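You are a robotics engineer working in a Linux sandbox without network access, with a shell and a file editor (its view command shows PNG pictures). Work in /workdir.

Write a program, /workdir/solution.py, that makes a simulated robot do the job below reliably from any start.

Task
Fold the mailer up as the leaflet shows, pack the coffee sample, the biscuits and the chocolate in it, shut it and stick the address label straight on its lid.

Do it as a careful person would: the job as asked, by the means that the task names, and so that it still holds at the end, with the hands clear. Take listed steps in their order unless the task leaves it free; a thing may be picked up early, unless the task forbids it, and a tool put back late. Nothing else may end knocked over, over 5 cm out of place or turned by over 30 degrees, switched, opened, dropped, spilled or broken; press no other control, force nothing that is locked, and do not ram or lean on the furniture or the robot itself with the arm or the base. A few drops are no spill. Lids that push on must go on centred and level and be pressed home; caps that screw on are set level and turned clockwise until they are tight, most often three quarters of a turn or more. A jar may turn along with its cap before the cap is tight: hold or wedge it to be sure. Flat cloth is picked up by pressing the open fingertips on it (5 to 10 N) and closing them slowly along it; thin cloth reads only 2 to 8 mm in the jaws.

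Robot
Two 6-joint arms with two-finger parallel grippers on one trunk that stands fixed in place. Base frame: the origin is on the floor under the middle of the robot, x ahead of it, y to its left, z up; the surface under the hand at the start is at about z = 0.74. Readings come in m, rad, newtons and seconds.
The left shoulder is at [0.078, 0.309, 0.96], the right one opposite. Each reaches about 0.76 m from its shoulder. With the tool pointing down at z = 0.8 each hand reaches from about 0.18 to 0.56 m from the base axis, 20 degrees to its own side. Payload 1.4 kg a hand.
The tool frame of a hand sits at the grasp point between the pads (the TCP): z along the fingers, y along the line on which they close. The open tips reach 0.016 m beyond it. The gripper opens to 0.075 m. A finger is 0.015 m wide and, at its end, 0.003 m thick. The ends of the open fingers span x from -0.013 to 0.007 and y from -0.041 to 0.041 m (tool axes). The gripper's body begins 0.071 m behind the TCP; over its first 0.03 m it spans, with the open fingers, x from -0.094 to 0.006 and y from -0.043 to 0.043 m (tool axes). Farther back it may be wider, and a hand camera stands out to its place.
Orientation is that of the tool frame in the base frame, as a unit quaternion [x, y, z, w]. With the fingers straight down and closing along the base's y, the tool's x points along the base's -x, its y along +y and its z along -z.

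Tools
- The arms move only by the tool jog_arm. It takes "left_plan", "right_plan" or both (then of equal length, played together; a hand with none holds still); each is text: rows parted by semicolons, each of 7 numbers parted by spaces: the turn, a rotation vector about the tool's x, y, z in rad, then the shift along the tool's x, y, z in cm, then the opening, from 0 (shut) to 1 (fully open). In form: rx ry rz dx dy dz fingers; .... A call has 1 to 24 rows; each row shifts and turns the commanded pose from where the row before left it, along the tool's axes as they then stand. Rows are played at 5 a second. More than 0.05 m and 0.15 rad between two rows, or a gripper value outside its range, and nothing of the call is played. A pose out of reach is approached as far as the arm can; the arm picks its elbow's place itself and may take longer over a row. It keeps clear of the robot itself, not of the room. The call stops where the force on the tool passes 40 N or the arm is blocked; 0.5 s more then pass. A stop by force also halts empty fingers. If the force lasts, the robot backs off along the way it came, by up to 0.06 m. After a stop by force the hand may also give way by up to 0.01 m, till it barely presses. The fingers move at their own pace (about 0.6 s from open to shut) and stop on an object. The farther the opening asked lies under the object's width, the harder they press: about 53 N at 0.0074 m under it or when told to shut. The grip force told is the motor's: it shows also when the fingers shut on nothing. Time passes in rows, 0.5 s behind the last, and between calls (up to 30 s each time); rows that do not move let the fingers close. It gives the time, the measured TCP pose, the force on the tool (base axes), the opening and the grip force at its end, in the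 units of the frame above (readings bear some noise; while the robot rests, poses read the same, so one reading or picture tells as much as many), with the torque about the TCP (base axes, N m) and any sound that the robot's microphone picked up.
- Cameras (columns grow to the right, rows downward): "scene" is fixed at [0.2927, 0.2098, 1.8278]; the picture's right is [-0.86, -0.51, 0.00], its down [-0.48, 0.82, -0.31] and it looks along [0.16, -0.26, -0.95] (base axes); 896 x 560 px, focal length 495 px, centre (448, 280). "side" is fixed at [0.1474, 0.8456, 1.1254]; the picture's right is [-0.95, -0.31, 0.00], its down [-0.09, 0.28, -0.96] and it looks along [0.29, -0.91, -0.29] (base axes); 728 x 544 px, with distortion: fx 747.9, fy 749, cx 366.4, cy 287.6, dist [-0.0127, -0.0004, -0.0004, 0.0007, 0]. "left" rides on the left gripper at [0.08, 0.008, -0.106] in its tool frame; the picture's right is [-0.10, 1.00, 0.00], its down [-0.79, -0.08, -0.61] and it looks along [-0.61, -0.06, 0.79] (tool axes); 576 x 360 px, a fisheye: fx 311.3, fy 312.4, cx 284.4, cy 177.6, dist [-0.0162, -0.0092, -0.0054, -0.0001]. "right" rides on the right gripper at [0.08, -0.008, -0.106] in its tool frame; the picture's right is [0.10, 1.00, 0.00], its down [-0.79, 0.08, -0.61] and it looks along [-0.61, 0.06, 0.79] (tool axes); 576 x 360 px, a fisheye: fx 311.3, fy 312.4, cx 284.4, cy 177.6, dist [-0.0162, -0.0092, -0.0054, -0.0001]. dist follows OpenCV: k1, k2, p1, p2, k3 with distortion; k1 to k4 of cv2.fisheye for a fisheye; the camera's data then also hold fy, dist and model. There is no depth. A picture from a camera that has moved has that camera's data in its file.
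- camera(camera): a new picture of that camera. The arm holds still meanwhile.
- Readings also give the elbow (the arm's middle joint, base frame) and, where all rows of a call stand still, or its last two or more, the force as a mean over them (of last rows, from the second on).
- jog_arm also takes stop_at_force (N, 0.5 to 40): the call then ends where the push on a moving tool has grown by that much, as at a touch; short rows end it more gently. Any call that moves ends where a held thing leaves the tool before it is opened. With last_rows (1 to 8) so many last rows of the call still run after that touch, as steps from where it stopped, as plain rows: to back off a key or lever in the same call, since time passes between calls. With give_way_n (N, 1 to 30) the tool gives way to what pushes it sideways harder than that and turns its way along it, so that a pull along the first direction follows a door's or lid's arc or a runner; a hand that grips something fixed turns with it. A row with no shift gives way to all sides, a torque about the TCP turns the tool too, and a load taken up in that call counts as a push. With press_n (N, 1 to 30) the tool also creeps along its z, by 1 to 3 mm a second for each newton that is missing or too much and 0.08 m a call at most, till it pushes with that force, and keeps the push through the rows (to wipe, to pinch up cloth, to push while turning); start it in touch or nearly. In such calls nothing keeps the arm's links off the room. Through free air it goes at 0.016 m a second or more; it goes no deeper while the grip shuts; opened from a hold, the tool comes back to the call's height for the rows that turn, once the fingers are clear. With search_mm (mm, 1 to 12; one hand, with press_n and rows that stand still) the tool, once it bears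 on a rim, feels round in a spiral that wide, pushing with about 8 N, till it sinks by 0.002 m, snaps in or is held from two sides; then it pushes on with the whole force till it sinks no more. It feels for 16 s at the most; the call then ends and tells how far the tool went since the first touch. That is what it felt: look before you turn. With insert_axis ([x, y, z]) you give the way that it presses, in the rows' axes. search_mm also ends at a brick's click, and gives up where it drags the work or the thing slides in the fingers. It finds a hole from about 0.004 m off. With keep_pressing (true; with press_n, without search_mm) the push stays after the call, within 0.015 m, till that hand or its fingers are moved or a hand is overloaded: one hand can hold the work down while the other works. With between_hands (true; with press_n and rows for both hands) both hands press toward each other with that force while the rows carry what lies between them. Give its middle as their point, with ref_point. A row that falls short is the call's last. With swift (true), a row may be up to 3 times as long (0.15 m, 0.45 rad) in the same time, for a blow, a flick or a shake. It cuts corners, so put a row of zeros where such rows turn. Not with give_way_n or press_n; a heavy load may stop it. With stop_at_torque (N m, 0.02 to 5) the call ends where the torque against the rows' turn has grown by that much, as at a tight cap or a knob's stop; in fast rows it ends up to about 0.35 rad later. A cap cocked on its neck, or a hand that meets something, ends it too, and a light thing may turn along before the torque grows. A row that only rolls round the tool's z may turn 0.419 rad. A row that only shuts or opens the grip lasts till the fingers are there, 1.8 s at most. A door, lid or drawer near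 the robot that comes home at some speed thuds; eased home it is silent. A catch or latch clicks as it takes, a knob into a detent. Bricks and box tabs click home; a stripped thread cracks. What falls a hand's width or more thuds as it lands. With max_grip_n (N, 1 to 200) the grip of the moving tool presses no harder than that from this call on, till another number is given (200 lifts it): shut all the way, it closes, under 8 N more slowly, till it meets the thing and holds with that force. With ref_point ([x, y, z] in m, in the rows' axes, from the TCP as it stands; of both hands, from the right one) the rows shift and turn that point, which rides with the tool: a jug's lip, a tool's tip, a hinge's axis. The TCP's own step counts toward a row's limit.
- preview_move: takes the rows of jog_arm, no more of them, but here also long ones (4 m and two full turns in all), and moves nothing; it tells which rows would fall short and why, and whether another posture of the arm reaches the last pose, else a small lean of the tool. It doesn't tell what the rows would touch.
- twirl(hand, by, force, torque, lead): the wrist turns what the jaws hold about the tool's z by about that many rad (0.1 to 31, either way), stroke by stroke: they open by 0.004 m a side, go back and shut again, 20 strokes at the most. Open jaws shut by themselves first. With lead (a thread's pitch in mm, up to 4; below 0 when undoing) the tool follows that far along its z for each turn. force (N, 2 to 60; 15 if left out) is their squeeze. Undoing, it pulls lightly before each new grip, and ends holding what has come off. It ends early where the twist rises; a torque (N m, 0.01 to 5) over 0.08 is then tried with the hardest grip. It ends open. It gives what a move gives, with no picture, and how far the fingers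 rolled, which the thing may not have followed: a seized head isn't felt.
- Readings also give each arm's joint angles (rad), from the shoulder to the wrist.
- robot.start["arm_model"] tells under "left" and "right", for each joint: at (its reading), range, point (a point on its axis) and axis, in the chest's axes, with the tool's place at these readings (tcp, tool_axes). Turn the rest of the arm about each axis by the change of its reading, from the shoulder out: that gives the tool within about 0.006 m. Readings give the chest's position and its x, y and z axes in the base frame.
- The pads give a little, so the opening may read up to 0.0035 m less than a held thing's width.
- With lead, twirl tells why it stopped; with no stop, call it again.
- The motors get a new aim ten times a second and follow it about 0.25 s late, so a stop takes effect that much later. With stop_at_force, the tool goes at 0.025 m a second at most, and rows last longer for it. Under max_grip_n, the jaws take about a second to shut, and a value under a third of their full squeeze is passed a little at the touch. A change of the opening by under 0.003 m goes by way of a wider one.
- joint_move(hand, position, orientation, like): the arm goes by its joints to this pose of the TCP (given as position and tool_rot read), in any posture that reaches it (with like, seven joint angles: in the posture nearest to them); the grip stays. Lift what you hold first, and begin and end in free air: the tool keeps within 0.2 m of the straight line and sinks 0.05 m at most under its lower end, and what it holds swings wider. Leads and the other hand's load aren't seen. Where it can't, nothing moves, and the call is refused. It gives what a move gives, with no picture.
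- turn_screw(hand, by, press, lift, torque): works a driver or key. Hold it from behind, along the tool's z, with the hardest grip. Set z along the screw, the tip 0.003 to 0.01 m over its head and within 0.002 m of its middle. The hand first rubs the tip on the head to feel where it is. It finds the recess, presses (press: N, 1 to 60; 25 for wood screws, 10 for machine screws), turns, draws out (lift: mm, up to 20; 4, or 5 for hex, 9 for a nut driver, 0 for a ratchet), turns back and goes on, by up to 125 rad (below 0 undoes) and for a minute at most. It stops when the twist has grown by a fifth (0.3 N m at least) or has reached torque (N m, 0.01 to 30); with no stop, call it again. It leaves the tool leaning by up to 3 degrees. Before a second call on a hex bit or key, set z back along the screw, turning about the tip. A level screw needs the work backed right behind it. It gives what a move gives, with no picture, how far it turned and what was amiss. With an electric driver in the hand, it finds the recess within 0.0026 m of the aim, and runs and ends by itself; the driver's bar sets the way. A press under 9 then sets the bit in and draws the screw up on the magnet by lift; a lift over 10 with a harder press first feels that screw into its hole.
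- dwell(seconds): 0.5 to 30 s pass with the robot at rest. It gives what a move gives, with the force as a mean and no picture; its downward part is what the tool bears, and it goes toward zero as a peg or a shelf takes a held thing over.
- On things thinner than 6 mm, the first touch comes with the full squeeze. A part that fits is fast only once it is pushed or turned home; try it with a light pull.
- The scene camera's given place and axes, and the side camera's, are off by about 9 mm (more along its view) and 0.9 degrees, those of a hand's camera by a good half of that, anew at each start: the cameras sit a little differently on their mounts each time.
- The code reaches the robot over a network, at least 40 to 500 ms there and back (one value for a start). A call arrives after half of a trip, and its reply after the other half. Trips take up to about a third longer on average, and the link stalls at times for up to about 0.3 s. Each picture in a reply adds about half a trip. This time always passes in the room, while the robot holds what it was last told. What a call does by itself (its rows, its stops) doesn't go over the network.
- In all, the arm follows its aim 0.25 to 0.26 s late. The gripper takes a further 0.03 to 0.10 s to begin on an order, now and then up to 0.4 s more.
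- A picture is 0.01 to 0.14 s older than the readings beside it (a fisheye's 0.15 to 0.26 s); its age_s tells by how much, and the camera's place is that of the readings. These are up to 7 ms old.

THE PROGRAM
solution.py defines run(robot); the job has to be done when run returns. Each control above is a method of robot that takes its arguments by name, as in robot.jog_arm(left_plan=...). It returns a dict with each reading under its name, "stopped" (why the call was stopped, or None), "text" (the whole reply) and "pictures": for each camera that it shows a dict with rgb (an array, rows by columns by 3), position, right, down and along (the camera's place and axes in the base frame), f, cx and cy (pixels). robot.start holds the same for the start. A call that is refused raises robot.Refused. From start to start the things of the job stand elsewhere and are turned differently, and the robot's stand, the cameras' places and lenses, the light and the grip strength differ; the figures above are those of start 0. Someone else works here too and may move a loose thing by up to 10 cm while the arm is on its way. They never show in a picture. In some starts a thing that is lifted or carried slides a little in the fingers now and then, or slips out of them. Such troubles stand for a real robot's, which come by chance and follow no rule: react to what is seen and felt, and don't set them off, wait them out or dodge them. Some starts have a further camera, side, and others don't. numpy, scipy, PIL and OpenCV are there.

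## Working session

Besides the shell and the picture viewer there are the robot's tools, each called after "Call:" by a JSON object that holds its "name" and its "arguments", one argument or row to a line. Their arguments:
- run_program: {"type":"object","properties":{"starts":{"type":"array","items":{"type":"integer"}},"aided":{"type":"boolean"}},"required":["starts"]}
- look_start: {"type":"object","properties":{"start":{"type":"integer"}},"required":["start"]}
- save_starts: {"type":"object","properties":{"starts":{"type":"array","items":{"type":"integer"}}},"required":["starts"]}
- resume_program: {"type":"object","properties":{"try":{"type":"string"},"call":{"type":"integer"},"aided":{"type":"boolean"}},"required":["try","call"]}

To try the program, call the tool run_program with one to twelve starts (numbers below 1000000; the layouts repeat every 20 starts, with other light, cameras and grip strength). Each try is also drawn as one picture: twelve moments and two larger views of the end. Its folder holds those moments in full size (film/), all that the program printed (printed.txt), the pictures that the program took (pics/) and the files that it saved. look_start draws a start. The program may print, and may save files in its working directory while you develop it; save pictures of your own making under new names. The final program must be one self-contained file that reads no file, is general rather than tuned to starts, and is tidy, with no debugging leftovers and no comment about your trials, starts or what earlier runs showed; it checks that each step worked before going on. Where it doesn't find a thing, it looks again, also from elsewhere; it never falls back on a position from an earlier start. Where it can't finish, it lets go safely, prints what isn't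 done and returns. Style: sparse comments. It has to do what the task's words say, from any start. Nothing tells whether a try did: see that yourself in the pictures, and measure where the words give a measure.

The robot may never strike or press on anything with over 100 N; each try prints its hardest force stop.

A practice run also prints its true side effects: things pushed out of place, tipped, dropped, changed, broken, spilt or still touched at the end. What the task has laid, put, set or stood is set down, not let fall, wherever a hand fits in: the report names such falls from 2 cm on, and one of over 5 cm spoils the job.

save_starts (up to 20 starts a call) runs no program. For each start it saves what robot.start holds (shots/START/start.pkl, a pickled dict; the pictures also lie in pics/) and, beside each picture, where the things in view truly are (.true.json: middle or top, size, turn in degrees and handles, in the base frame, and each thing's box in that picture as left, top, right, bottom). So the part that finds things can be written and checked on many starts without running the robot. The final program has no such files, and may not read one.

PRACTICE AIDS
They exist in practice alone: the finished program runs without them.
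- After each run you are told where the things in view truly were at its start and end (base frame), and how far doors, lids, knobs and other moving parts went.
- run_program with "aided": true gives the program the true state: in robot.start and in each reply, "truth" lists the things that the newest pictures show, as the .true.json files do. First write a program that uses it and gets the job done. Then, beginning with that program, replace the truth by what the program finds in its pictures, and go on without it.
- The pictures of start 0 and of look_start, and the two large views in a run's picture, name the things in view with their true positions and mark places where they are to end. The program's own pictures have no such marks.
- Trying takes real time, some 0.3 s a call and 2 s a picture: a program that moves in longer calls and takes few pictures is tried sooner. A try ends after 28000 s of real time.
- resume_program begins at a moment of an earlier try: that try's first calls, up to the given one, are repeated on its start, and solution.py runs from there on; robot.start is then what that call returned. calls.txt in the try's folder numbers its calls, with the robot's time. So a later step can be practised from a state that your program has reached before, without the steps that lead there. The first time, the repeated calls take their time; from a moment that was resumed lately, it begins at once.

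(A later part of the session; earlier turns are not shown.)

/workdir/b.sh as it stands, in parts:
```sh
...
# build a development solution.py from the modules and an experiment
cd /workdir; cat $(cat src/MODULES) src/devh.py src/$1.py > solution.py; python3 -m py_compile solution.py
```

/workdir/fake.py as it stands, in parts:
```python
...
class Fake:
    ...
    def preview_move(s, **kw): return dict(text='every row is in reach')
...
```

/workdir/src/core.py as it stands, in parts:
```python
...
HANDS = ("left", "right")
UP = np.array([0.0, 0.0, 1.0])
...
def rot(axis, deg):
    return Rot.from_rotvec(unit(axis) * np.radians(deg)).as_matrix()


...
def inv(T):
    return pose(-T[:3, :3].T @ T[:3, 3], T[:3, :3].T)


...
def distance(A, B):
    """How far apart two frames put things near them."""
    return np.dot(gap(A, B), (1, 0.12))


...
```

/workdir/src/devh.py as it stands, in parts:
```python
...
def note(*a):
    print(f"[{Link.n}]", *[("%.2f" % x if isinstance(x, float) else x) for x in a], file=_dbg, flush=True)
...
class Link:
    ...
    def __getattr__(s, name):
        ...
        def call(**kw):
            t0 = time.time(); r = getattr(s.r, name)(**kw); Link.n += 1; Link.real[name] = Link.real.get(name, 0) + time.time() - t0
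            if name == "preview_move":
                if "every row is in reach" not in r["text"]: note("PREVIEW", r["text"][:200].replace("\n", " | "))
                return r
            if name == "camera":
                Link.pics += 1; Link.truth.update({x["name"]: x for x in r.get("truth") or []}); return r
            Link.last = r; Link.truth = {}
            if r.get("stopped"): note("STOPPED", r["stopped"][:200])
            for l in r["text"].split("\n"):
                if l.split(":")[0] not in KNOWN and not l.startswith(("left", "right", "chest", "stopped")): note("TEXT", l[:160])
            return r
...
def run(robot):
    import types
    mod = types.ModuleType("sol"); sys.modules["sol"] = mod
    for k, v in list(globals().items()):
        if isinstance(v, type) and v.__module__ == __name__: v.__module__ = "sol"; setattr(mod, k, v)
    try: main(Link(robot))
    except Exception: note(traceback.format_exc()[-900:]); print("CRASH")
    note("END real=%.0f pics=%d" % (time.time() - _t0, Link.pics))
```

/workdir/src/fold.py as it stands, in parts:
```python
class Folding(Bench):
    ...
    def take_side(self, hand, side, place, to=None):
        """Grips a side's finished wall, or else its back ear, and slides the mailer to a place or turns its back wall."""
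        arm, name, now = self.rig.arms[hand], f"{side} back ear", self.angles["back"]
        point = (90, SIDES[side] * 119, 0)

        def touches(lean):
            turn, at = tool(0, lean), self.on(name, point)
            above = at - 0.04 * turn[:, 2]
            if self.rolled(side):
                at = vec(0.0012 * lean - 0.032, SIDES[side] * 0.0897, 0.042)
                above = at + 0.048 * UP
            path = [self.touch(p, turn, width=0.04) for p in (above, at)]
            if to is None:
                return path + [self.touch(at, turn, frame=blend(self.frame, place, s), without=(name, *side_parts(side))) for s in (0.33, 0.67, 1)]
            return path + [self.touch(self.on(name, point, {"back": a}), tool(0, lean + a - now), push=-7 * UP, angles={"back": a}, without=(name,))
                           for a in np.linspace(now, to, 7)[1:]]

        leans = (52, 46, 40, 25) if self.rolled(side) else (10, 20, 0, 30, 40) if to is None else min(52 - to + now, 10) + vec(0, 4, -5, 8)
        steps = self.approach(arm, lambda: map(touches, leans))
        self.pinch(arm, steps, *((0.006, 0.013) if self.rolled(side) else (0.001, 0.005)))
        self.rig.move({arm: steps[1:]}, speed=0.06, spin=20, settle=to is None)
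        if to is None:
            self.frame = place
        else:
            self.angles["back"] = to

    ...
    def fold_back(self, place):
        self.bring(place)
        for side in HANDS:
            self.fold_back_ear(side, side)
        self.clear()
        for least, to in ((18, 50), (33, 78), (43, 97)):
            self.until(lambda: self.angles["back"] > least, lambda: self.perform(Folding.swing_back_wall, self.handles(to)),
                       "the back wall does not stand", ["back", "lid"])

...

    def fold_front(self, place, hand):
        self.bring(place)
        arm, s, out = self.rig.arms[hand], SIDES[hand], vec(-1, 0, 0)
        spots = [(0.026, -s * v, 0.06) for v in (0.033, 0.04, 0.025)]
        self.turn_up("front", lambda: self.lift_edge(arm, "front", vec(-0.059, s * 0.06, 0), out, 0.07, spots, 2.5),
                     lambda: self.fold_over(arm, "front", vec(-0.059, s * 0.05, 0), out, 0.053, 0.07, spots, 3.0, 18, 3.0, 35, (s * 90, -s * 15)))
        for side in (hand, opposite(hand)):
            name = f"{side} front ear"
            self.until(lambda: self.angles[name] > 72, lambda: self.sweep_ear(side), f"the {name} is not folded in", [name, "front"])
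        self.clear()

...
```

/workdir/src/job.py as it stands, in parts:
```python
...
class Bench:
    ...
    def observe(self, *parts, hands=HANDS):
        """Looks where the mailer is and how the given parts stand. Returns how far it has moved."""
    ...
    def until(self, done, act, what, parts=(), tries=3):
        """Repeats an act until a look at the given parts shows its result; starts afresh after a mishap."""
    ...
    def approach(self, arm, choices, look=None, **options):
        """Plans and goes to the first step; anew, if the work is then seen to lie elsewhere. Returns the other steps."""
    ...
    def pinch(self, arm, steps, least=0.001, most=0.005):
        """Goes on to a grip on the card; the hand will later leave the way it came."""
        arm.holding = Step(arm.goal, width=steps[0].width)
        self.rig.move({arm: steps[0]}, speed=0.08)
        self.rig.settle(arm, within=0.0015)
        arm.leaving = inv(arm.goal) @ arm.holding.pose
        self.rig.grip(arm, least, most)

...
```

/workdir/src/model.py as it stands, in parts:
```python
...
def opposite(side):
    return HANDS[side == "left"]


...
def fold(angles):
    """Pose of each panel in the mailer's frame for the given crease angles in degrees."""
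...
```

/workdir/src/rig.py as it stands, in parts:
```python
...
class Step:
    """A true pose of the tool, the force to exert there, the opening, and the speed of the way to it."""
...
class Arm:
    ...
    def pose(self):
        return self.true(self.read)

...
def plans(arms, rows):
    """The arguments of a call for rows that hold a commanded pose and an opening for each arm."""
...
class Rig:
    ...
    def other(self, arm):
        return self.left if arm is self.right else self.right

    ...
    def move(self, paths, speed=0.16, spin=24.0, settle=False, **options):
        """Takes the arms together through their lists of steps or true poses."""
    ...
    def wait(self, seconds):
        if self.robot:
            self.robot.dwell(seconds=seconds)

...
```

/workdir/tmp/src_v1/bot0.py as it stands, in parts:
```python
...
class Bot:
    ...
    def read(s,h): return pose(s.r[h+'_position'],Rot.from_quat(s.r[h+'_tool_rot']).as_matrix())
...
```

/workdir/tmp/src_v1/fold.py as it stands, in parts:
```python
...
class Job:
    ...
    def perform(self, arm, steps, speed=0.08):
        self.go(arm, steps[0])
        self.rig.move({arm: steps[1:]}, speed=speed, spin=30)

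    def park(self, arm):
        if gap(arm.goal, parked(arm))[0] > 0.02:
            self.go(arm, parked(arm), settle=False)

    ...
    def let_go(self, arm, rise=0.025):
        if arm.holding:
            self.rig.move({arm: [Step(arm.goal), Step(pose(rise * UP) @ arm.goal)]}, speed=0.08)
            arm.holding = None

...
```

```bash
cd /workdir; python3 - <<'E'
p='src/fold.py'; s=open(p).read()
a=s.index("        for least, to in ((18, 50)"); b=s.index("    def fold_front(")
s=s[:a]+'''        self.until(lambda: self.angles["back"] > 36, lambda: self.perform(Folding.swing_back_wall, zip(HANDS)), "the back wall does not stand", ["back", "lid"])

    def swing_back_wall(self, hand):
        """Turns the back wall up by its ears, hand over hand, and lets it come back as far as it wants to."""
        arm = self.rig.arms[hand]
        if self.angles["back"] < 33:
            self.take_side(opposite(hand), opposite(hand), None, 50)
            self.observe("back", hands=[hand])
        self.take_side(hand, hand, None, 97)
        hinge = self.frame @ pose((0.059, 0, 0))
        grasp = inv(hinge) @ arm.goal
        self.rig.wait(1)
        self.rig.move({arm: [Step(hinge @ pose(0 * UP, rot((0, 1, 0), a)) @ grasp, -4 * UP) for a in (13, 26, 39, 52)]}, speed=0.06, spin=25)
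        self.angles["back"] = 45.0
        self.let_go(arm)

'''+s[b:]
s=s.replace("""        self.rig.move({arm: steps[1:]}, speed=0.06, spin=20, settle=to is None)
""","""        if self.rig.other(arm).holding:
            self.rig.move({arm: Step(arm.goal, -7 * UP)})
            self.park(self.rig.other(arm))
        self.rig.move({arm: steps[1:]}, speed=0.06, spin=20, settle=to is None)
""")
s=s.replace("""        steps = self.approach(arm, lambda: map(touches, leans))
        self.pinch(arm, steps, *((0.006""","""        steps = self.approach(arm, lambda: map(touches, leans))
        self.pinch(arm, steps, *((0.006""")
open(p,'w').write(s)
p='src/rig.py'; s=open(p).read()
s=s.replace("""            short = re.findall(r"fall short: row (\\d+)", self.robot.preview_move(**plans(commands, rows))["text"])
""","""            far = max(distance(arm.sent, T) for row in rows for arm, (T, _) in zip(commands, row)) > 0.012
            short = far and re.findall(r"fall short: row (\\d+)", self.robot.preview_move(**plans(commands, rows))["text"])
""")
open(p,'w').write(s)
p='src/devh.py'; s=open(p).read()
s=s.replace("""            if r.get("stopped"): note""","""            big = {h[0]: np.round(r[h + "_force"]) for h in HANDS if np.linalg.norm(r.get(h + "_force", 0)) > 30}
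            if big: note("   force", big, sys._getframe(3).f_code.co_name)
            if r.get("stopped"): note""")
s=s.replace("""note(traceback.format_exc()[-900:]); print("CRASH")""","""note("CRASH", repr(sys.exc_info()[1]), [f"{f.name}:{f.lineno}" for f in traceback.extract_tb(sys.exc_info()[2]) if f.name not in ("g", "perform")][2:]); print("CRASH")""")
open(p,'w').write(s)
E
./b.sh x2; (V=1 OMP_NUM_THREADS=1 timeout 100 python3 fake.py 17 | grep -i "swing\|option\|FAILED\|chose" | head -12) & (V=1 OMP_NUM_THREADS=1 timeout 100 python3 fake.py 2 | grep -i "swing\|option\|FAILED\|chose" | head -30 ); wait
```

```text
 chose fold_back_ear 0 left left lack 0.0
 chose swing_back_wall 0 left lack 0.0
 chose fold_back 0 (0.341 -0.033 -11) lack 0.0
 chose swing_back_wall 0 left lack 0.0
 chose take_side 0 left left (0.375 -0.035 0) lack 0.0
 chose take_side 0 left left (0.375 -0.035 0) lack 0.0
 chose fold_front 1 (0.375 -0.035 0) left lack 0.4
 chose take_side 0 left left (0.375 -0.035 0) lack 0.0
 chose take_side 0 left left (0.335 -0.035 0) lack 0.0
 chose fold_side 0 (0.335 -0.035 0) right lack 0.3
 chose take_side 0 left left (0.335 -0.035 0) lack 0.0
 chose fold_side 0 (0.335 -0.035 0) left lack 0.0
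 chose fold_back_ear 0 left left lack 0.0
 chose take_side 0 left left (0.305 -0.105 0) lack 0.0
   option 0 left the left hand has no room (beam)
   option 1 right the right hand has no room (beam)
   option 0 (0.305 -0.105 0) the right hand has no room (beam)
 chose take_side 0 left left (0.325 -0.105 9) lack 0.0
   option 0 left the left hand has no room (beam)
 chose swing_back_wall 1 right lack 0.2
 chose fold_back 1 (0.325 -0.105 9) lack 0.2
 chose take_side 0 left left (0.325 -0.105 9) lack 0.0
   option 0 left the left hand has no room (beam)
 chose swing_back_wall 1 right lack 0.2
   option 0 (0.325 -0.105 9) right the right arm cannot reach [ 0.3 -0.2  0.8]
   option 1 (0.325 -0.105 9) left the left hand has no room (beam)
 chose take_side 0 left left (0.355 -0.035 27) lack 0.0
   option 2 (0.355 -0.035 27) right the left hand has no room (beam)
 chose take_side 0 left left (0.355 -0.035 27) lack 0.0
   option 3 (0.355 -0.035 27) left the left hand has no room (beam)
 chose take_side 0 left left (0.335 -0.035 18) lack 0.0
   option 4 (0.335 -0.035 18) right the right hand has no room (beam)
 chose take_side 0 left left (0.335 -0.035 18) lack 0.0
   option 5 (0.335 -0.035 18) left the left hand has no room (beam)
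 chose take_side 0 left left (0.375 -0.060 27) lack 0.0
 chose take_side 0 left left (0.375 -0.060 27) lack 0.0
   option 7 (0.375 -0.060 27) left the right hand has no room (other arm)
 chose take_side 0 left left (0.335 -0.060 18) lack 0.0
   option 8 (0.335 -0.060 18) right the left hand has no room (other arm)
 chose take_side 0 left left (0.335 -0.060 18) lack 0.0
   option 9 (0.335 -0.060 18) left the left hand has no room (beam)
 chose take_side 0 left left (0.355 -0.060 27) lack 0.0
```

```bash
cd /workdir; (OMP_NUM_THREADS=1 nice -n 19 python3 fake.py 5 6 7 8 9 10 11 12 13 14 15 16 18 19 > tmp/fall2.txt 2>&1 &) ; sleep 2
```

```text
(no output)
```

Call:
{"name": "run_program", "arguments": {
  "starts": [17,1,3,4],
  "aided": true
}}

```text
start 17: the program ran to its end; ended at 558 s after 373 calls; force stops 0; side effects: gift box is still touched; picture: runs/077_start17/film.png
truly, at the start (base frame, m): mailer middle [0.341, -0.033, 0.741], turned -101.0 degrees; coffee sample middle [0.593, 0.288, 0.756], turned 88.0 degrees; mailer inside top [0.345, -0.034, 0.743], turned -101.0 degrees; biscuits middle [0.499, 0.302, 0.756], turned 79.0 degrees; chocolate middle [0.407, 0.305, 0.756], turned 87.0 degrees; address label middle [0.436, -0.362, 0.815], turned -101.0 degrees; mailer right outer wall middle [0.317, -0.16, 0.741], turned to -0.0 degrees (shut 90.0, open 0.0); mailer right wall top middle [0.309, -0.198, 0.741], turned to 0.0 degrees (shut 90.0, open 0.0); mailer right front ear middle [0.228, -0.13, 0.741], turned to -0.0 degrees (shut 90.0, open 0.0); mailer right back ear middle [0.41, -0.165, 0.741], turned to 0.0 degrees (shut 90.0, open 0.0); mailer front wall middle [0.249, -0.015, 0.741], turned to 0.0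 degrees (shut 90.0, open 0.0); mailer back wall middle [0.434, -0.051, 0.741], turned to -0.0 degrees (shut 90.0, open 0.0); mailer right inner wall middle [0.302, -0.235, 0.741], turned to 0.0 degrees (shut 90.0, open 0.0); mailer right lid wing middle [0.504, -0.176, 0.741], turned to 0.0 degrees (shut 90.0, open 0.0); mailer left outer wall middle [0.366, 0.093, 0.741], turned to -0.0 degrees (shut 90.0, open 0.0); mailer lid middle [0.525, -0.069, 0.741], turned to -0.0 degrees (shut 90.0, open 0.0)
truly, at the end (base frame, m): mailer middle [0.392, -0.036, 0.741], turned -89.0 degrees; coffee sample middle [0.593, 0.288, 0.756], turned 88.0 degrees; mailer inside top [0.396, -0.036, 0.743], turned -89.0 degrees; biscuits middle [0.499, 0.302, 0.756], turned 79.0 degrees; chocolate middle [0.407, 0.305, 0.756], turned 87.0 degrees; address label middle [0.436, -0.362, 0.815], turned -101.0 degrees; mailer left back ear middle [0.458, 0.057, 0.784], turned to 88.1 degrees (shut 90.0, open 0.0); mailer back wall middle [0.479, -0.034, 0.764], turned to 39.9 degrees (shut 90.0, open 0.0); mailer left outer wall middle [0.389, 0.093, 0.742], turned to 0.1 degrees (shut 90.0, open 0.0); mailer front wall middle [0.298, -0.038, 0.742], turned to 0.0 degrees (shut 90.0, open 0.0); mailer right front ear middle [0.302, -0.155, 0.742], turned to 0.4 degrees (shut 90.0, open 0.0); mailer left wall top middle [0.388, 0.132, 0.742], turned to -0.0 degrees (shut 90.0, open 0.0); mailer left front ear middle [0.296, 0.078, 0.742], turned to 0.4 degrees (shut 90.0, open 0.0); mailer right back ear middle [0.463, -0.124, 0.784], turned to 89.9 degrees (shut 90.0, open 0.0); mailer right outer wall middle [0.396, -0.165, 0.742], turned to 0.3 degrees (shut 90.0, open 0.0); mailer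 lid middle [0.55, -0.032, 0.824], turned to -0.1 degrees (shut 90.0, open 0.0)
truly, parts that move: mailer right outer wall turns from 90 (shut) to 0 (open) degrees: -0 at the start, -0 to 0.4 on the way, 0.3 at the end; mailer right wall top turns from 90 (shut) to 0 (open) degrees: 0 at the start, 0 to 0 on the way, 0 at the end; mailer right front ear turns from 90 (shut) to 0 (open) degrees: -0 at the start, -0 to 0.5 on the way, 0.4 at the end; mailer right back ear turns from 90 (shut) to 0 (open) degrees: 0 at the start, 0 to 172 on the way, 89.9 at the end; mailer front wall turns from 90 (shut) to 0 (open) degrees: 0 at the start, 0 to 0.3 on the way, 0 at the end; mailer back wall turns from 90 (shut) to 0 (open) degrees: -0 at the start, -0.1 to 92.3 on the way, 39.9 at the end; mailer right inner wall turns from 90 (shut) to 0 (open) degrees: 0 at the start, 0 to 0 on the way, 0 at the end; mailer right lid wing turns from 90 (shut) to 0 (open) degrees: 0 at the start, 0 to 0.2 on the way, 0.2 at the end
CRASH

start 1: the program ran to its end; ended at 688 s after 524 calls; force stops 0; side effects: gift box left back ear is still touched; picture: runs/077_start1/film.png
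truly, at the start (base frame, m): mailer middle [0.3, -0.044, 0.741], turned -78.0 degrees; coffee sample middle [0.289, 0.321, 0.756], turned -79.0 degrees; mailer inside top [0.304, -0.043, 0.743], turned -78.0 degrees; biscuits middle [0.384, 0.33, 0.756], turned -88.0 degrees; chocolate middle [0.474, 0.348, 0.756], turned -80.0 degrees; address label middle [0.402, -0.361, 0.815], turned -103.0 degrees; mailer front wall middle [0.208, -0.064, 0.741], turned to 0.0 degrees (shut 90.0, open 0.0); mailer right front ear middle [0.234, -0.178, 0.741], turned to -0.0 degrees (shut 90.0, open 0.0); mailer right outer wall middle [0.328, -0.17, 0.741], turned to -0.0 degrees (shut 90.0, open 0.0); mailer back wall middle [0.393, -0.024, 0.741], turned to -0.0 degrees (shut 90.0, open 0.0); mailer right wall top middle [0.336, -0.208, 0.741], turned to 0.0 degrees (shut 90.0, open 0.0); mailer left front ear middle [0.184, 0.05, 0.741], turned to -0.0 degrees (shut 90.0, open 0.0); mailer left outer wall middle [0.273, 0.082, 0.741], turned to -0.0 degrees (shut 90.0, open 0.0); mailer right back ear middle [0.416, -0.138, 0.741], turned to 0.0 degrees (shut 90.0, open 0.0); mailer right inner wall middle [0.344, -0.246, 0.741], turned to 0.0 degrees (shut 90.0, open 0.0); mailer left back ear middle [0.366, 0.089, 0.741], turned to 0.0 degrees (shut 90.0, open 0.0)
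truly, at the end (base frame, m): mailer middle [0.352, -0.075, 0.751], turned -80.0 degrees; coffee sample middle [0.289, 0.321, 0.756], turned -79.0 degrees; mailer inside top [0.356, -0.074, 0.753], turned -80.0 degrees; biscuits middle [0.384, 0.33, 0.756], turned -88.0 degrees; chocolate middle [0.474, 0.348, 0.756], turned -80.0 degrees; address label middle [0.402, -0.361, 0.815], turned -103.0 degrees; mailer left back ear middle [0.369, 0.028, 0.779], turned to 78.0 degrees (shut 90.0, open 0.0); mailer left outer wall middle [0.328, 0.051, 0.743], turned to 3.6 degrees (shut 90.0, open 0.0); mailer left front ear middle [0.3, 0.012, 0.779], turned to 84.5 degrees (shut 90.0, open 0.0); mailer left wall top middle [0.321, 0.089, 0.742], turned to 1.0 degrees (shut 90.0, open 0.0); mailer right wall top middle [0.366, -0.158, 0.83], turned to 79.5 degrees (shut 90.0, open 0.0); mailer left lid wing middle [0.397, 0.054, 0.87], turned to 0.1 degrees (shut 90.0, open 0.0); mailer right front ear middle [0.333, -0.167, 0.794], turned to 89.5 degrees (shut 90.0, open 0.0); mailer back wall middle [0.411, -0.061, 0.787], turned to 85.7 degrees (shut 90.0, open 0.0); mailer right inner wall middle [0.366, -0.157, 0.795], turned to 99.8 degrees (shut 90.0, open 0.0); mailer right outer wall middle [0.368, -0.164, 0.794], turned to 89.7 degrees (shut 90.0, open 0.0)
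truly, parts that move: mailer front wall turns from 90 (shut) to 0 (open) degrees: 0 at the start, 0 to 161.9 on the way, 86.5 at the end; mailer right front ear turns from 90 (shut) to 0 (open) degrees: -0 at the start, -78.9 to 165.7 on the way, 89.5 at the end; mailer right outer wall turns from 90 (shut) to 0 (open) degrees: -0 at the start, -0.1 to 90.3 on the way, 89.7 at the end; mailer back wall turns from 90 (shut) to 0 (open) degrees: -0 at the start, -0.6 to 92.3 on the way, 85.7 at the end; mailer right wall top turns from 90 (shut) to 0 (open) degrees: 0 at the start, 0 to 97.8 on the way, 79.5 at the end; mailer left front ear turns from 90 (shut) to 0 (open) degrees: -0 at the start, -78.9 to 156.8 on the way, 84.5 at the end; mailer left outer wall turns from 90 (shut) to 0 (open) degrees: -0 at the start, -0 to 12.6 on the way, 3.6 at the end; mailer right back ear turns from 90 (shut) to 0 (open) degrees: 0 at the start, 0 to 172 on the way, 89.5 at the end
CRASH

start 3: the program ran to its end; ended at 644 s after 407 calls; force stops 1, the hardest at 40 N; side effects: gift box is still touched; picture: runs/077_start3/film.png
truly, at the start (base frame, m): mailer middle [0.389, -0.06, 0.741], turned -69.0 degrees; coffee sample middle [0.573, 0.361, 0.756], turned 107.0 degrees; mailer inside top [0.393, -0.059, 0.743], turned -69.0 degrees; biscuits middle [0.48, 0.343, 0.756], turned 98.0 degrees; chocolate middle [0.392, 0.315, 0.756], turned 106.0 degrees; address label middle [0.471, -0.403, 0.815], turned -60.0 degrees; mailer front wall middle [0.301, -0.093, 0.741], turned to 0.0 degrees (shut 90.0, open 0.0); mailer right front ear middle [0.343, -0.202, 0.741], turned to -0.0 degrees (shut 90.0, open 0.0); mailer left front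 ear middle [0.261, 0.016, 0.741], turned to -0.0 degrees (shut 90.0, open 0.0); mailer right outer wall middle [0.435, -0.181, 0.741], turned to -0.0 degrees (shut 90.0, open 0.0); mailer left outer wall middle [0.344, 0.061, 0.741], turned to -0.0 degrees (shut 90.0, open 0.0); mailer right wall top middle [0.448, -0.217, 0.741], turned to 0.0 degrees (shut 90.0, open 0.0); mailer back wall middle [0.478, -0.027, 0.741], turned to -0.0 degrees (shut 90.0, open 0.0); mailer left wall top middle [0.33, 0.097, 0.741], turned to 0.0 degrees (shut 90.0, open 0.0); mailer right back ear middle [0.517, -0.136, 0.741], turned to 0.0 degrees (shut 90.0, open 0.0); mailer right inner wall middle [0.462, -0.253, 0.741], turned to 0.0 degrees (shut 90.0, open 0.0)
truly, at the end (base frame, m): mailer middle [0.376, -0.04, 0.741], turned -89.0 degrees; coffee sample middle [0.573, 0.361, 0.756], turned 107.0 degrees; mailer inside top [0.38, -0.04, 0.743], turned -89.0 degrees; biscuits middle [0.48, 0.343, 0.756], turned 98.0 degrees; chocolate middle [0.392, 0.315, 0.756], turned 106.0 degrees; address label middle [0.471, -0.403, 0.815], turned -60.0 degrees; mailer left back ear middle [0.443, 0.05, 0.784], turned to 90.3 degrees (shut 90.0, open 0.0); mailer back wall middle [0.462, -0.039, 0.764], turned to 40.0 degrees (shut 90.0, open 0.0); mailer left outer wall middle [0.374, 0.089, 0.742], turned to 0.2 degrees (shut 90.0, open 0.0); mailer front wall middle [0.282, -0.042, 0.742], turned to 0.1 degrees (shut 90.0, open 0.0); mailer right front ear middle [0.284, -0.158, 0.742], turned to 0.0 degrees (shut 90.0, open 0.0); mailer left wall top middle [0.374, 0.127, 0.742], turned to -0.0 degrees (shut 90.0, open 0.0); mailer left front ear middle [0.281, 0.075, 0.742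], turned to 0.5 degrees (shut 90.0, open 0.0); mailer right outer wall middle [0.378, -0.169, 0.742], turned to 0.2 degrees (shut 90.0, open 0.0); mailer right back ear middle [0.445, -0.13, 0.784], turned to 89.1 degrees (shut 90.0, open 0.0); mailer lid middle [0.533, -0.038, 0.824], turned to -0.2 degrees (shut 90.0, open 0.0)
truly, parts that move: mailer front wall turns from 90 (shut) to 0 (open) degrees: 0 at the start, 0 to 0.4 on the way, 0.1 at the end; mailer right front ear turns from 90 (shut) to 0 (open) degrees: -0 at the start, -0 to -0 on the way, 0 at the end; mailer left front ear turns from 90 (shut) to 0 (open) degrees: -0 at the start, -0 to 0.7 on the way, 0.5 at the end; mailer right outer wall turns from 90 (shut) to 0 (open) degrees: -0 at the start, -0 to 0.3 on the way, 0.2 at the end; mailer left outer wall turns from 90 (shut) to 0 (open) degrees: -0 at the start, -0 to 0.7 on the way, 0.2 at the end; mailer right wall top turns from 90 (shut) to 0 (open) degrees: 0 at the start, 0 to 0 on the way, -0 at the end; mailer back wall turns from 90 (shut) to 0 (open) degrees: -0 at the start, -0 to 92.3 on the way, 40 at the end; mailer left wall top turns from 90 (shut) to 0 (open) degrees: 0 at the start, 0 to 0 on the way, -0 at the end
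CRASH

start 4: the program ran to its end; ended at 1028 s after 838 calls; force stops 1, the hardest at 40 N; side effects: none; picture: runs/077_start4/film.png
truly, at the start (base frame, m): mailer middle [0.418, -0.133, 0.741], turned -85.0 degrees; coffee sample middle [0.406, 0.259, 0.756], turned -80.0 degrees; mailer inside top [0.422, -0.133, 0.743], turned -85.0 degrees; biscuits middle [0.501, 0.266, 0.756], turned -89.0 degrees; chocolate middle [0.592, 0.283, 0.756], turned -81.0 degrees; address label middle [0.516, -0.45, 0.815], turned -82.0 degrees; mailer front wall middle [0.324, -0.141, 0.741], turned to 0.0 degrees (shut 90.0, open 0.0); mailer right front ear middle [0.335, -0.257, 0.741], turned to -0.0 degrees (shut 90.0, open 0.0); mailer right outer wall middle [0.429, -0.262, 0.741], turned to -0.0 degrees (shut 90.0, open 0.0); mailer left front ear middle [0.315, -0.025, 0.741], turned to -0.0 degrees (shut 90.0, open 0.0); mailer right wall top middle [0.432, -0.3, 0.741], turned to 0.0 degrees (shut 90.0, open 0.0); mailer back wall middle [0.512, -0.125, 0.741], turned to -0.0 degrees (shut 90.0, open 0.0); mailer left outer wall middle [0.407, -0.005, 0.741], turned to -0.0 degrees (shut 90.0, open 0.0); mailer right back ear middle [0.52, -0.241, 0.741], turned to 0.0 degrees (shut 90.0, open 0.0); mailer right inner wall middle [0.435, -0.338, 0.741], turned to 0.0 degrees (shut 90.0, open 0.0); mailer left wall top middle [0.403, 0.034, 0.741], turned to 0.0 degrees (shut 90.0, open 0.0)
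truly, at the end (base frame, m): mailer middle [0.386, -0.079, 0.779], turned -90.0 degrees; coffee sample middle [0.406, 0.259, 0.756], turned -80.0 degrees; mailer inside top [0.39, -0.079, 0.778], turned -90.0 degrees; biscuits middle [0.501, 0.266, 0.756], turned -89.0 degrees; chocolate middle [0.592, 0.283, 0.756], turned -81.0 degrees; address label middle [0.516, -0.45, 0.815], turned -82.0 degrees; mailer right wall top middle [0.418, -0.228, 0.816], turned to 43.4 degrees (shut 90.0, open 0.0); mailer right inner wall middle [0.433, -0.2, 0.835], turned to 61.6 degrees (shut 90.0, open 0.0); mailer right front ear middle [0.383, -0.172, 0.829], turned to 85.3 degrees (shut 90.0, open 0.0); mailer right outer wall middle [0.401, -0.2, 0.797], turned to 38.8 degrees (shut 90.0, open 0.0); gift goods board middle [0.5, 0.27, 0.744], turned -84.0 degrees; label feeder middle [0.556, -0.444, 0.777], turned -82.0 degrees; green t-shirt middle [0.553, 0.533, 0.784]; mailer front wall middle [0.362, -0.08, 0.846], turned to 86.3 degrees (shut 90.0, open 0.0); mailer right back ear middle [0.466, -0.177, 0.767], turned to 71.1 degrees (shut 90.0, open 0.0); mailer left inner wall middle [0.418, 0.085, 0.818], turned to 65.8 degrees (shut 90.0, open 0.0)
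truly, parts that move: mailer front wall turns from 90 (shut) to 0 (open) degrees: 0 at the start, 0 to 161.3 on the way, 86.3 at the end; mailer right front ear turns from 90 (shut) to 0 (open) degrees: -0 at the start, -77.9 to 164.2 on the way, 85.3 at the end; mailer right outer wall turns from 90 (shut) to 0 (open) degrees: -0 at the start, -0.7 to 90.4 on the way, 38.8 at the end; mailer left front ear turns from 90 (shut) to 0 (open) degrees: -0 at the start, -77.9 to 159.9 on the way, 81.6 at the end; mailer right wall top turns from 90 (shut) to 0 (open) degrees: 0 at the start, 0 to 95.3 on the way, 43.4 at the end; mailer back wall turns from 90 (shut) to 0 (open) degrees: -0 at the start, -0.1 to 92.3 on the way, 40.1 at the end; mailer left outer wall turns from 90 (shut) to 0 (open) degrees: -0 at the start, -0.1 to 90.3 on the way, 9.4 at the end; mailer right back ear turns from 90 (shut) to 0 (open) degrees: 0 at the start, 0 to 170.9 on the way, 71.1 at the end
CRASH
```

```bash
cd /workdir; cat > lg.sh <<'E'
#!/bin/bash
# lg.sh run [from-pattern] : compact logs of all starts of a run
for d in /workdir/runs/$1*; do echo == $(basename $d); sed -n "/${2:-calibration}/,\$p" $d/dbg.txt | grep -v "chose take_side\|chose room\|gripped" | sed 's/ {.prev.*//; s/(the readings.*//; s/  */ /g' | cut -c1-${3:-170}; done
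E
chmod +x lg.sh; ./lg.sh 077_start17 "CHECKPOINT fold_back_ear"; ./lg.sh 077_start3 "CHECKPOINT fold_back$\|CHECKPOINT fold_back "; grep -h "STOPPED\|force" runs/077_start3/dbg.txt | cut -c1-120
```

```text
== 077_start17
[100] CHECKPOINT fold_back_ear_left_left t=158 real=359 pics=29
[100] chose fold_back 0 (0.345 -0.030 0) lack 0.0
[114] see (0.327 -0.032 -11) err [-0.1 -0. ] -0.1 470/485
[126] see (0.345 -0.031 -1) err [-0.8 0.5] -0.3 741/780 Lbear=97/90
[142] see (0.345 -0.032 -0) err [-0.9 -0.1] -0.2 590/654
[153] see (0.345 -0.032 -0) err [-0.9 -0. ] -0.1 546/602 Rbear=22/22
[171] see (0.345 -0.032 -0) err [-0.8 0.1] -0.2 611/650
[181] see (0.345 -0.032 -0) err [-0.7 0.2] -0.1 546/582 Rbear=98/97
[191] chose swing_back_wall 0 left lack 0.0
[201] see (0.345 -0.032 -0) err [-0.7 -0. ] -0.2 511/529
[211] see (0.341 -0.031 -1) err [ 0. -0.2] 0.2 551/602 back=49/49 Rbear=97/90
[247] see (0.339 -0.030 -1) err [-0.8 0.6] 0.5 688/769 back=41/41 lid=-2/-0
[247] CHECKPOINT fold_back t=354 real=831 pics=53
[247] chose fold_front 0 (0.375 -0.035 0) right lack 0.6
[255] see (0.339 -0.031 -1) err [-0.9 0.3] 0.5 409/473
[270] see (0.374 -0.032 0) err [-0.2 0.8] 0.3 708/795 back=40/40
[288] see (0.374 -0.033 0) err [-0. 0.3] 0.4 502/586
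[299] see (0.375 -0.033 1) err [-0.7 0.7] 0.1 515/622 front=1/0
[302] see (0.375 -0.033 1) err [-0.7 0.6] 0.1 519/621 front=1/0
[317] see (0.376 -0.034 1) err [-1. 0.2] 0.3 522/623 front=1/0
[320] see (0.376 -0.034 1) err [-1. 0.2] 0.3 525/622 front=1/0
[336] see (0.377 -0.034 1) err [-0.4 -0.2] 0.5 529/630 front=1/0
[339] see (0.377 -0.034 1) err [-0.3 -0.2] 0.5 534/632 front=1/0
[354] see (0.377 -0.034 1) err [-0.8 0.6] 0.5 530/629 front=1/0
[357] see (0.377 -0.035 1) err [-0.8 0.5] 0.5 532/629 front=1/0
[370] see (0.378 -0.035 1) err [-0.3 0.4] 0.6 540/640 front=1/0
[373] see (0.378 -0.035 1) err [-0.3 0.4] 0.6 543/641 front=1/0
[373] CRASH Failed('the front flap does not stand (it did not take)') ['do_all:2042', 'fold_up:1444', 'fold_front:1489', 'turn_up:1462', 'until:1284']
[373] END real=1350 pics=91
== 077_start3
[260] CHECKPOINT fold_back t=400 real=896 pics=53
[260] chose fold_front 0 (0.375 -0.035 0) right lack 0.0
[269] see (0.347 -0.029 1) err [-0.4 0.5] -0.1 444/492
[291] see (0.371 -0.031 -0) err [0.1 1. ] 0.7 732/782 back=40/40
[313] see (0.371 -0.032 -0) err [-0.4 0.5] 0.9 539/608
[334] see (0.372 -0.032 0) err [-0.2 1. ] 0.2 474/536 front=0/0
[337] see (0.372 -0.032 0) err [-0.2 1. ] 0.1 472/530 front=0/0
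[350] see (0.373 -0.033 0) err [-0.4 0.5] 0.3 478/540 front=0/0
[353] see (0.373 -0.033 0) err [-0.3 0.5] 0.3 479/540 front=0/0
[369] see (0.374 -0.033 1) err [-0.3 1.1] 0.7 481/534 front=0/0
[372] see (0.374 -0.033 1) err [-0.3 1.1] 0.6 468/531 front=-0/0
[387] see (0.374 -0.033 1) err [-0.6 0.7] 0.8 479/537 front=-0/0
[390] see (0.375 -0.034 1) err [-0.5 0.6] 0.8 470/537 front=0/0
[404] see (0.375 -0.034 1) err [-0.6 0.3] 0.2 462/527 front=0/0
[407] see (0.375 -0.034 1) err [-0.6 0.3] 0.1 467/529 front=0/0
[407] CRASH Failed('the front flap does not stand (it did not take)') ['do_all:2042', 'fold_up:1444', 'fold_front:1489', 'turn_up:1462', 'until:1284']
[407] END real=1465 pics=91
[198] STOPPED stopped in row 17 (right hand): the force on the tool passed its limit at 40 N (the readings are from afte
[198] MISHAP the right back ear flap does not stand a move ended early: stopped in row 17 (right hand): the force on the
```

```bash
cd /workdir; cp -r runs/077_start1 tmp/zz_r1 2>/dev/null; rm -rf tmp/zz_r1; sed -n '/CHECKPOINT fold_back /,$p' runs/077_start1/dbg.txt | grep -v "chose take_side\|chose room\|gripped" | sed 's/ {.prev.*//; s/(the readings.*//; s/  */ /g' | cut -c1-190; ./lg.sh 077_start4 "CHECKPOINT fold_back " 190
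```

```text
[252] CHECKPOINT fold_back t=314 real=755 pics=53
[252] chose fold_front 1 (0.375 -0.035 0) left lack 0.2
[258] see (0.321 -0.026 1) err [0.8 0.7] -0.7 455/485
[278] see (0.372 -0.033 0) err [0.6 0.2] -0.1 729/805 back=40/40
[294] see (0.372 -0.033 0) err [0.4 0.2] -0.1 513/629
[305] see (0.373 -0.032 -1) err [-0.5 0.2] -0.1 508/595 front=19/19
[312] force {'l': array([-11., 5., 36.])} fold_over
[313] force {'l': array([-10., 4., 34.])} <lambda>
[318] see (0.374 -0.033 -1) err [ 1. -0.6] 0.0 471/699 front=77/76
[318] plan work fold_over right lack 3.3 lid choice 0
[338] see (0.374 -0.033 -1) err [ 0.5 -0.3] -0.2 450/550
[338] plan work fold_over right lack 2.8 lid choice 0
[362] see (0.374 -0.033 -1) err [ 1. -0.5] -0.1 482/606 front=87/93 Lfear=0/-43 Rfear=0/-43
[362] plan work sweep_ear left lack 2.8 left front ear choice 0
[379] see (0.373 -0.033 -1) err [-0.1 -0.3] -0.2 474/600 Lfear=89/85 front=86/85
[379] plan work sweep_ear right lack 3.4 right front ear choice 0
[403] see (0.374 -0.033 -1) err [ 0.6 -0.6] -0.3 588/642
[415] see (0.374 -0.033 -1) err [0.5 1. ] -0.4 715/802 Rfear=90/90 front=86/86
[423] CHECKPOINT fold_front_left t=577 real=1375 pics=82
[423] chose fold_side 0 (0.335 -0.035 0) right lack 0.7
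[434] see (0.374 -0.033 -1) err [-0.2 0.4] -0.3 465/518
[457] see (0.337 -0.037 0) err [0.6 0.2] -0.9 767/842 back=38/37
[466] see (0.337 -0.037 0) err [0.9 0.3] -0.9 408/439
[480] see (0.338 -0.037 1) err [0.5 0.5] 0.1 610/644 back=87/87 Router=1 Rtop=-1 Rinner=-0
[507] see (0.339 -0.037 2) err [-0.3 0.8] -0.1 572/687 back=87/87 Router=46 Rtop=46/43 Rinner=7/2
[521] PREVIEW right hand would fall short: row 3 (row 3: the arm would meet the robot's body; short by 0.013 m and 0.035 rad; another posture of the arm reaches the last pose)
[522] TEXT heard: click, click
[522] MISHAP the right wall is not locked a move ended early: the arm has no room
[523] PREVIEW right hand would fall short: row 19, 20 (row 19: the arm would meet the robot's body; short by 0.015 m and 0.017 rad; another posture of the arm reaches the last pose)
[524] STOPPED stopped in row 15 (right hand): the held thing left the tool; the commanded pose is now the measured one
[524] CRASH Failed('a move ended early: stopped in row 15 (right hand): the held thing left the tool; the commanded pose is now the measured one') ['do_all:2042', 'fold_up:1445', 'fold_side:
[524] END real=1679 pics=95
== 077_start4
[279] CHECKPOINT fold_back t=333 real=804 pics=53
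[279] chose fold_front 3 (0.375 -0.085 0) left lack 1.3
[290] see (0.344 -0.084 1) err [0.9 0.1] 0.3 407/452
[315] see (0.368 -0.084 0) err [1.1 0.7] 0.2 733/816 back=40/40
[331] see (0.368 -0.084 0) err [1.2 1.2] 0.2 494/578
[342] see (0.371 -0.082 -1) err [0.4 0.6] -0.3 471/563 front=1/2
[345] see (0.371 -0.082 -1) err [0.6 0.6] -0.3 484/565 front=1/2
[361] see (0.374 -0.080 -3) err [0.6 0.7] 0.1 442/545 front=16/13
[385] see (0.375 -0.081 -3) err [1.5 0.1] 0.3 478/530
[410] see (0.375 -0.081 -3) err [1.1 0.3] 0.2 541/652 front=86/92 Lfear=1/-42 Rfear=0/-42
[410] plan work sweep_ear left lack 2.8 left front ear choice 0
[428] see (0.374 -0.080 -3) err [0.7 0.5] 0.2 535/646 Lfear=87/86 front=85/86
[428] plan work sweep_ear right lack 2.4 right front ear choice 0
[454] see (0.375 -0.081 -3) err [ 1. -0.1] 0.2 543/614
[466] see (0.374 -0.080 -3) err [0.5 0.9] -0.0 598/741 Rfear=89/89 front=86/86
[476] CHECKPOINT fold_front_left t=608 real=1474 pics=85
[476] chose fold_side 0 (0.374 -0.080 -3) right lack 0.6
[485] see (0.375 -0.081 -3) err [0.6 0.5] 0.1 437/531
[510] see (0.375 -0.078 -2) err [ 0.5 -0.2] -0.5 608/724 back=85/85 Router=2 Rtop=-1 Rinner=-1 tilt 1
[536] see (0.379 -0.072 2) err [1.1 0.6] 0.1 586/735 back=85/85 Router=46 Rtop=43/44 Rinner=1/2
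[551] seat 0 r tip [ 20.2 -91.7 25.4] miss [ 5.2 -0.5 8.7] w 8.5
[555] seat 0 r tip [ 20.9 -91.8 25.9] miss [ 5.9 -0.6 9.1] w 8.5
[559] seat 0 r tip [ 21.2 -91.9 25.8] miss [ 6.2 -0.7 9.1] w 8.9
[565] see (0.382 -0.075 3) err [1.6 0.1] -0.1 311/444 Router=90/90 Rtop=80/69 Rinner=99/110
[577] see (0.377 -0.081 0) err [0.5 1.4] 0.0 910/1029 back=84 front=86 lid=-2
[577] CHECKPOINT fold_side_right t=722 real=1805 pics=99
[577] chose fold_side 0 (0.377 -0.081 0) left lack 2.1
[586] see (0.377 -0.082 0) err [0.9 0.7] 0.0 454/502
[606] see (0.377 -0.079 0) err [0.4 0.6] -0.0 561/645 back=82/82 Louter=0 Ltop=-1 Linner=0
[633] see (0.376 -0.079 0) err [-1. 1.6] 0.3 423/501 back=82/82 Louter=46 Ltop=35/36 Linner=7/6
[633] plan approach roll_side left lack 2.0 left front ear choice 1
[647] seat 0 l tip [ 5.4 91. 22.4] miss [-2.4 -0.2 5.7] w 8.9
[651] seat 0 l tip [ 6. 91. 23.4] miss [-1.7 -0.2 6.6] w 8.9
[655] seat 0 l tip [ 6.1 91.1 23.3] miss [-1.7 -0.1 6.5] w 8.9
[661] see (0.379 -0.079 0) err [1.2 1.3] 0.0 329/447 Louter=72/64 Ltop=60/43 Linner=79/71 Lfear=81/86
[664] see (0.378 -0.080 0) err [0.7 1.1] 0.0 362/418 back=82 Louter=64/64 Ltop=42/43 Linner=71/71
[676] seat 0 l tip [ 16.3 152.2 18.4] miss [ 1.3 61. 1.6] w 6.2
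[680] seat 0 l tip [ 15.7 154.4 13.8] miss [ 0.7 63.2 -2.9] w 5.6
[684] STOPPED stopped in row 8 (left hand): the arm was blocked; the commanded pose is now the measured one
[684] MISHAP the left wall is not locked a move ended early: stopped in row 8 (left hand): the arm was blocked; the commanded pose is now the measured one
[686] STOPPED stopped in row 17 (left hand): the held thing left the tool; the commanded pose is now the measured one
[697] see (0.367 -0.088 -2) err [ 20.6 124.2] -2.4 188/1334 Louter=65 Ltop=66 Linner=84 Rinner=112/55 Rtop=68/38 Router=90/40 Rbear=90/80 back=82/38 tilt 38
[707] see (0.364 -0.203 -0) err [18.4 8.5] 0.6 228/687 Rinner=55/65 Rtop=38/47 tilt 38
[739] see (0.395 -0.043 -18) err [ 23. -13.] 0.9 198/716 back=95/44 Rbear=80/71 Router=43/36 tilt 44
[739] plan approach take_side left lack 3.8 left inner choice 3
[748] see (0.383 -0.131 -5) err [ 18. -21.] 4.7 92/517 Ltop=66/34 Louter=65/8 Lbear=86/76 tilt 41
[759] see (0.378 -0.168 -2) err [ 21.1 -11.1] 0.6 181/607 Linner=82/87 Louter=8/14 tilt 41
[769] see (0.354 -0.214 21) err [15.7 0.9] 7.4 114/563 Linner=87/67 Ltop=37/24 Louter=14/8 tilt 41
[778] see (0.359 -0.230 22) err [15.7 0.4] 6.0 102/473 Linner=67/87 Ltop=24/36 tilt 40
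[790] see (0.350 -0.267 35) err [ 8.8 20.3] 0.9 98/460 Linner=87/71 Ltop=36/26 tilt 40
[790] MISHAP the mailer could not be moved the work does not lie still
[795] see (0.363 -0.279 41) err [21.9 7.8] 6.5 179/954 back=39/40 Linner=71/66 tilt 40
[803] see (0.358 -0.282 37) err [16.9 5.3] 3.0 128/545 tilt 40
[827] see (0.377 -0.078 5) err [ 2. -6.3] 4.5 57/416 back=92/40 Lbear=76/90 tilt 40
[827] plan approach take_side right lack 10.4 right inner choice 2
[827] MISHAP the left wall is not locked the right hand has no room (right inner)
[832] see (0.398 -0.072 1) err [22.1 -0.4] 0.5 352/1416 Louter=14 Ltop=20 Linner=61/66 tilt 40
[832] plan approach take_side right lack 10.3 right inner choice 2
[832] MISHAP the left wall is not locked the right hand has no room (right inner)
[835] see (0.398 -0.072 1) err [22.1 -0.3] 0.5 339/1398 Louter=16 Ltop=17 Linner=62/66 tilt 40
[835] plan approach take_side right lack 10.3 right inner choice 2
[835] MISHAP the left wall is not locked the right hand has no room (right inner)
[838] see (0.398 -0.072 1) err [22.1 0.1] 0.5 356/1398 Louter=17 Ltop=16 Linner=65/66 tilt 40
[838] CRASH Failed('the left wall is not locked (the right hand has no room (right inner))') ['do_all:2042', 'fold_up:1446', 'fold_side:1590', 'until:1284']
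[838] END real=2725 pics=148
```

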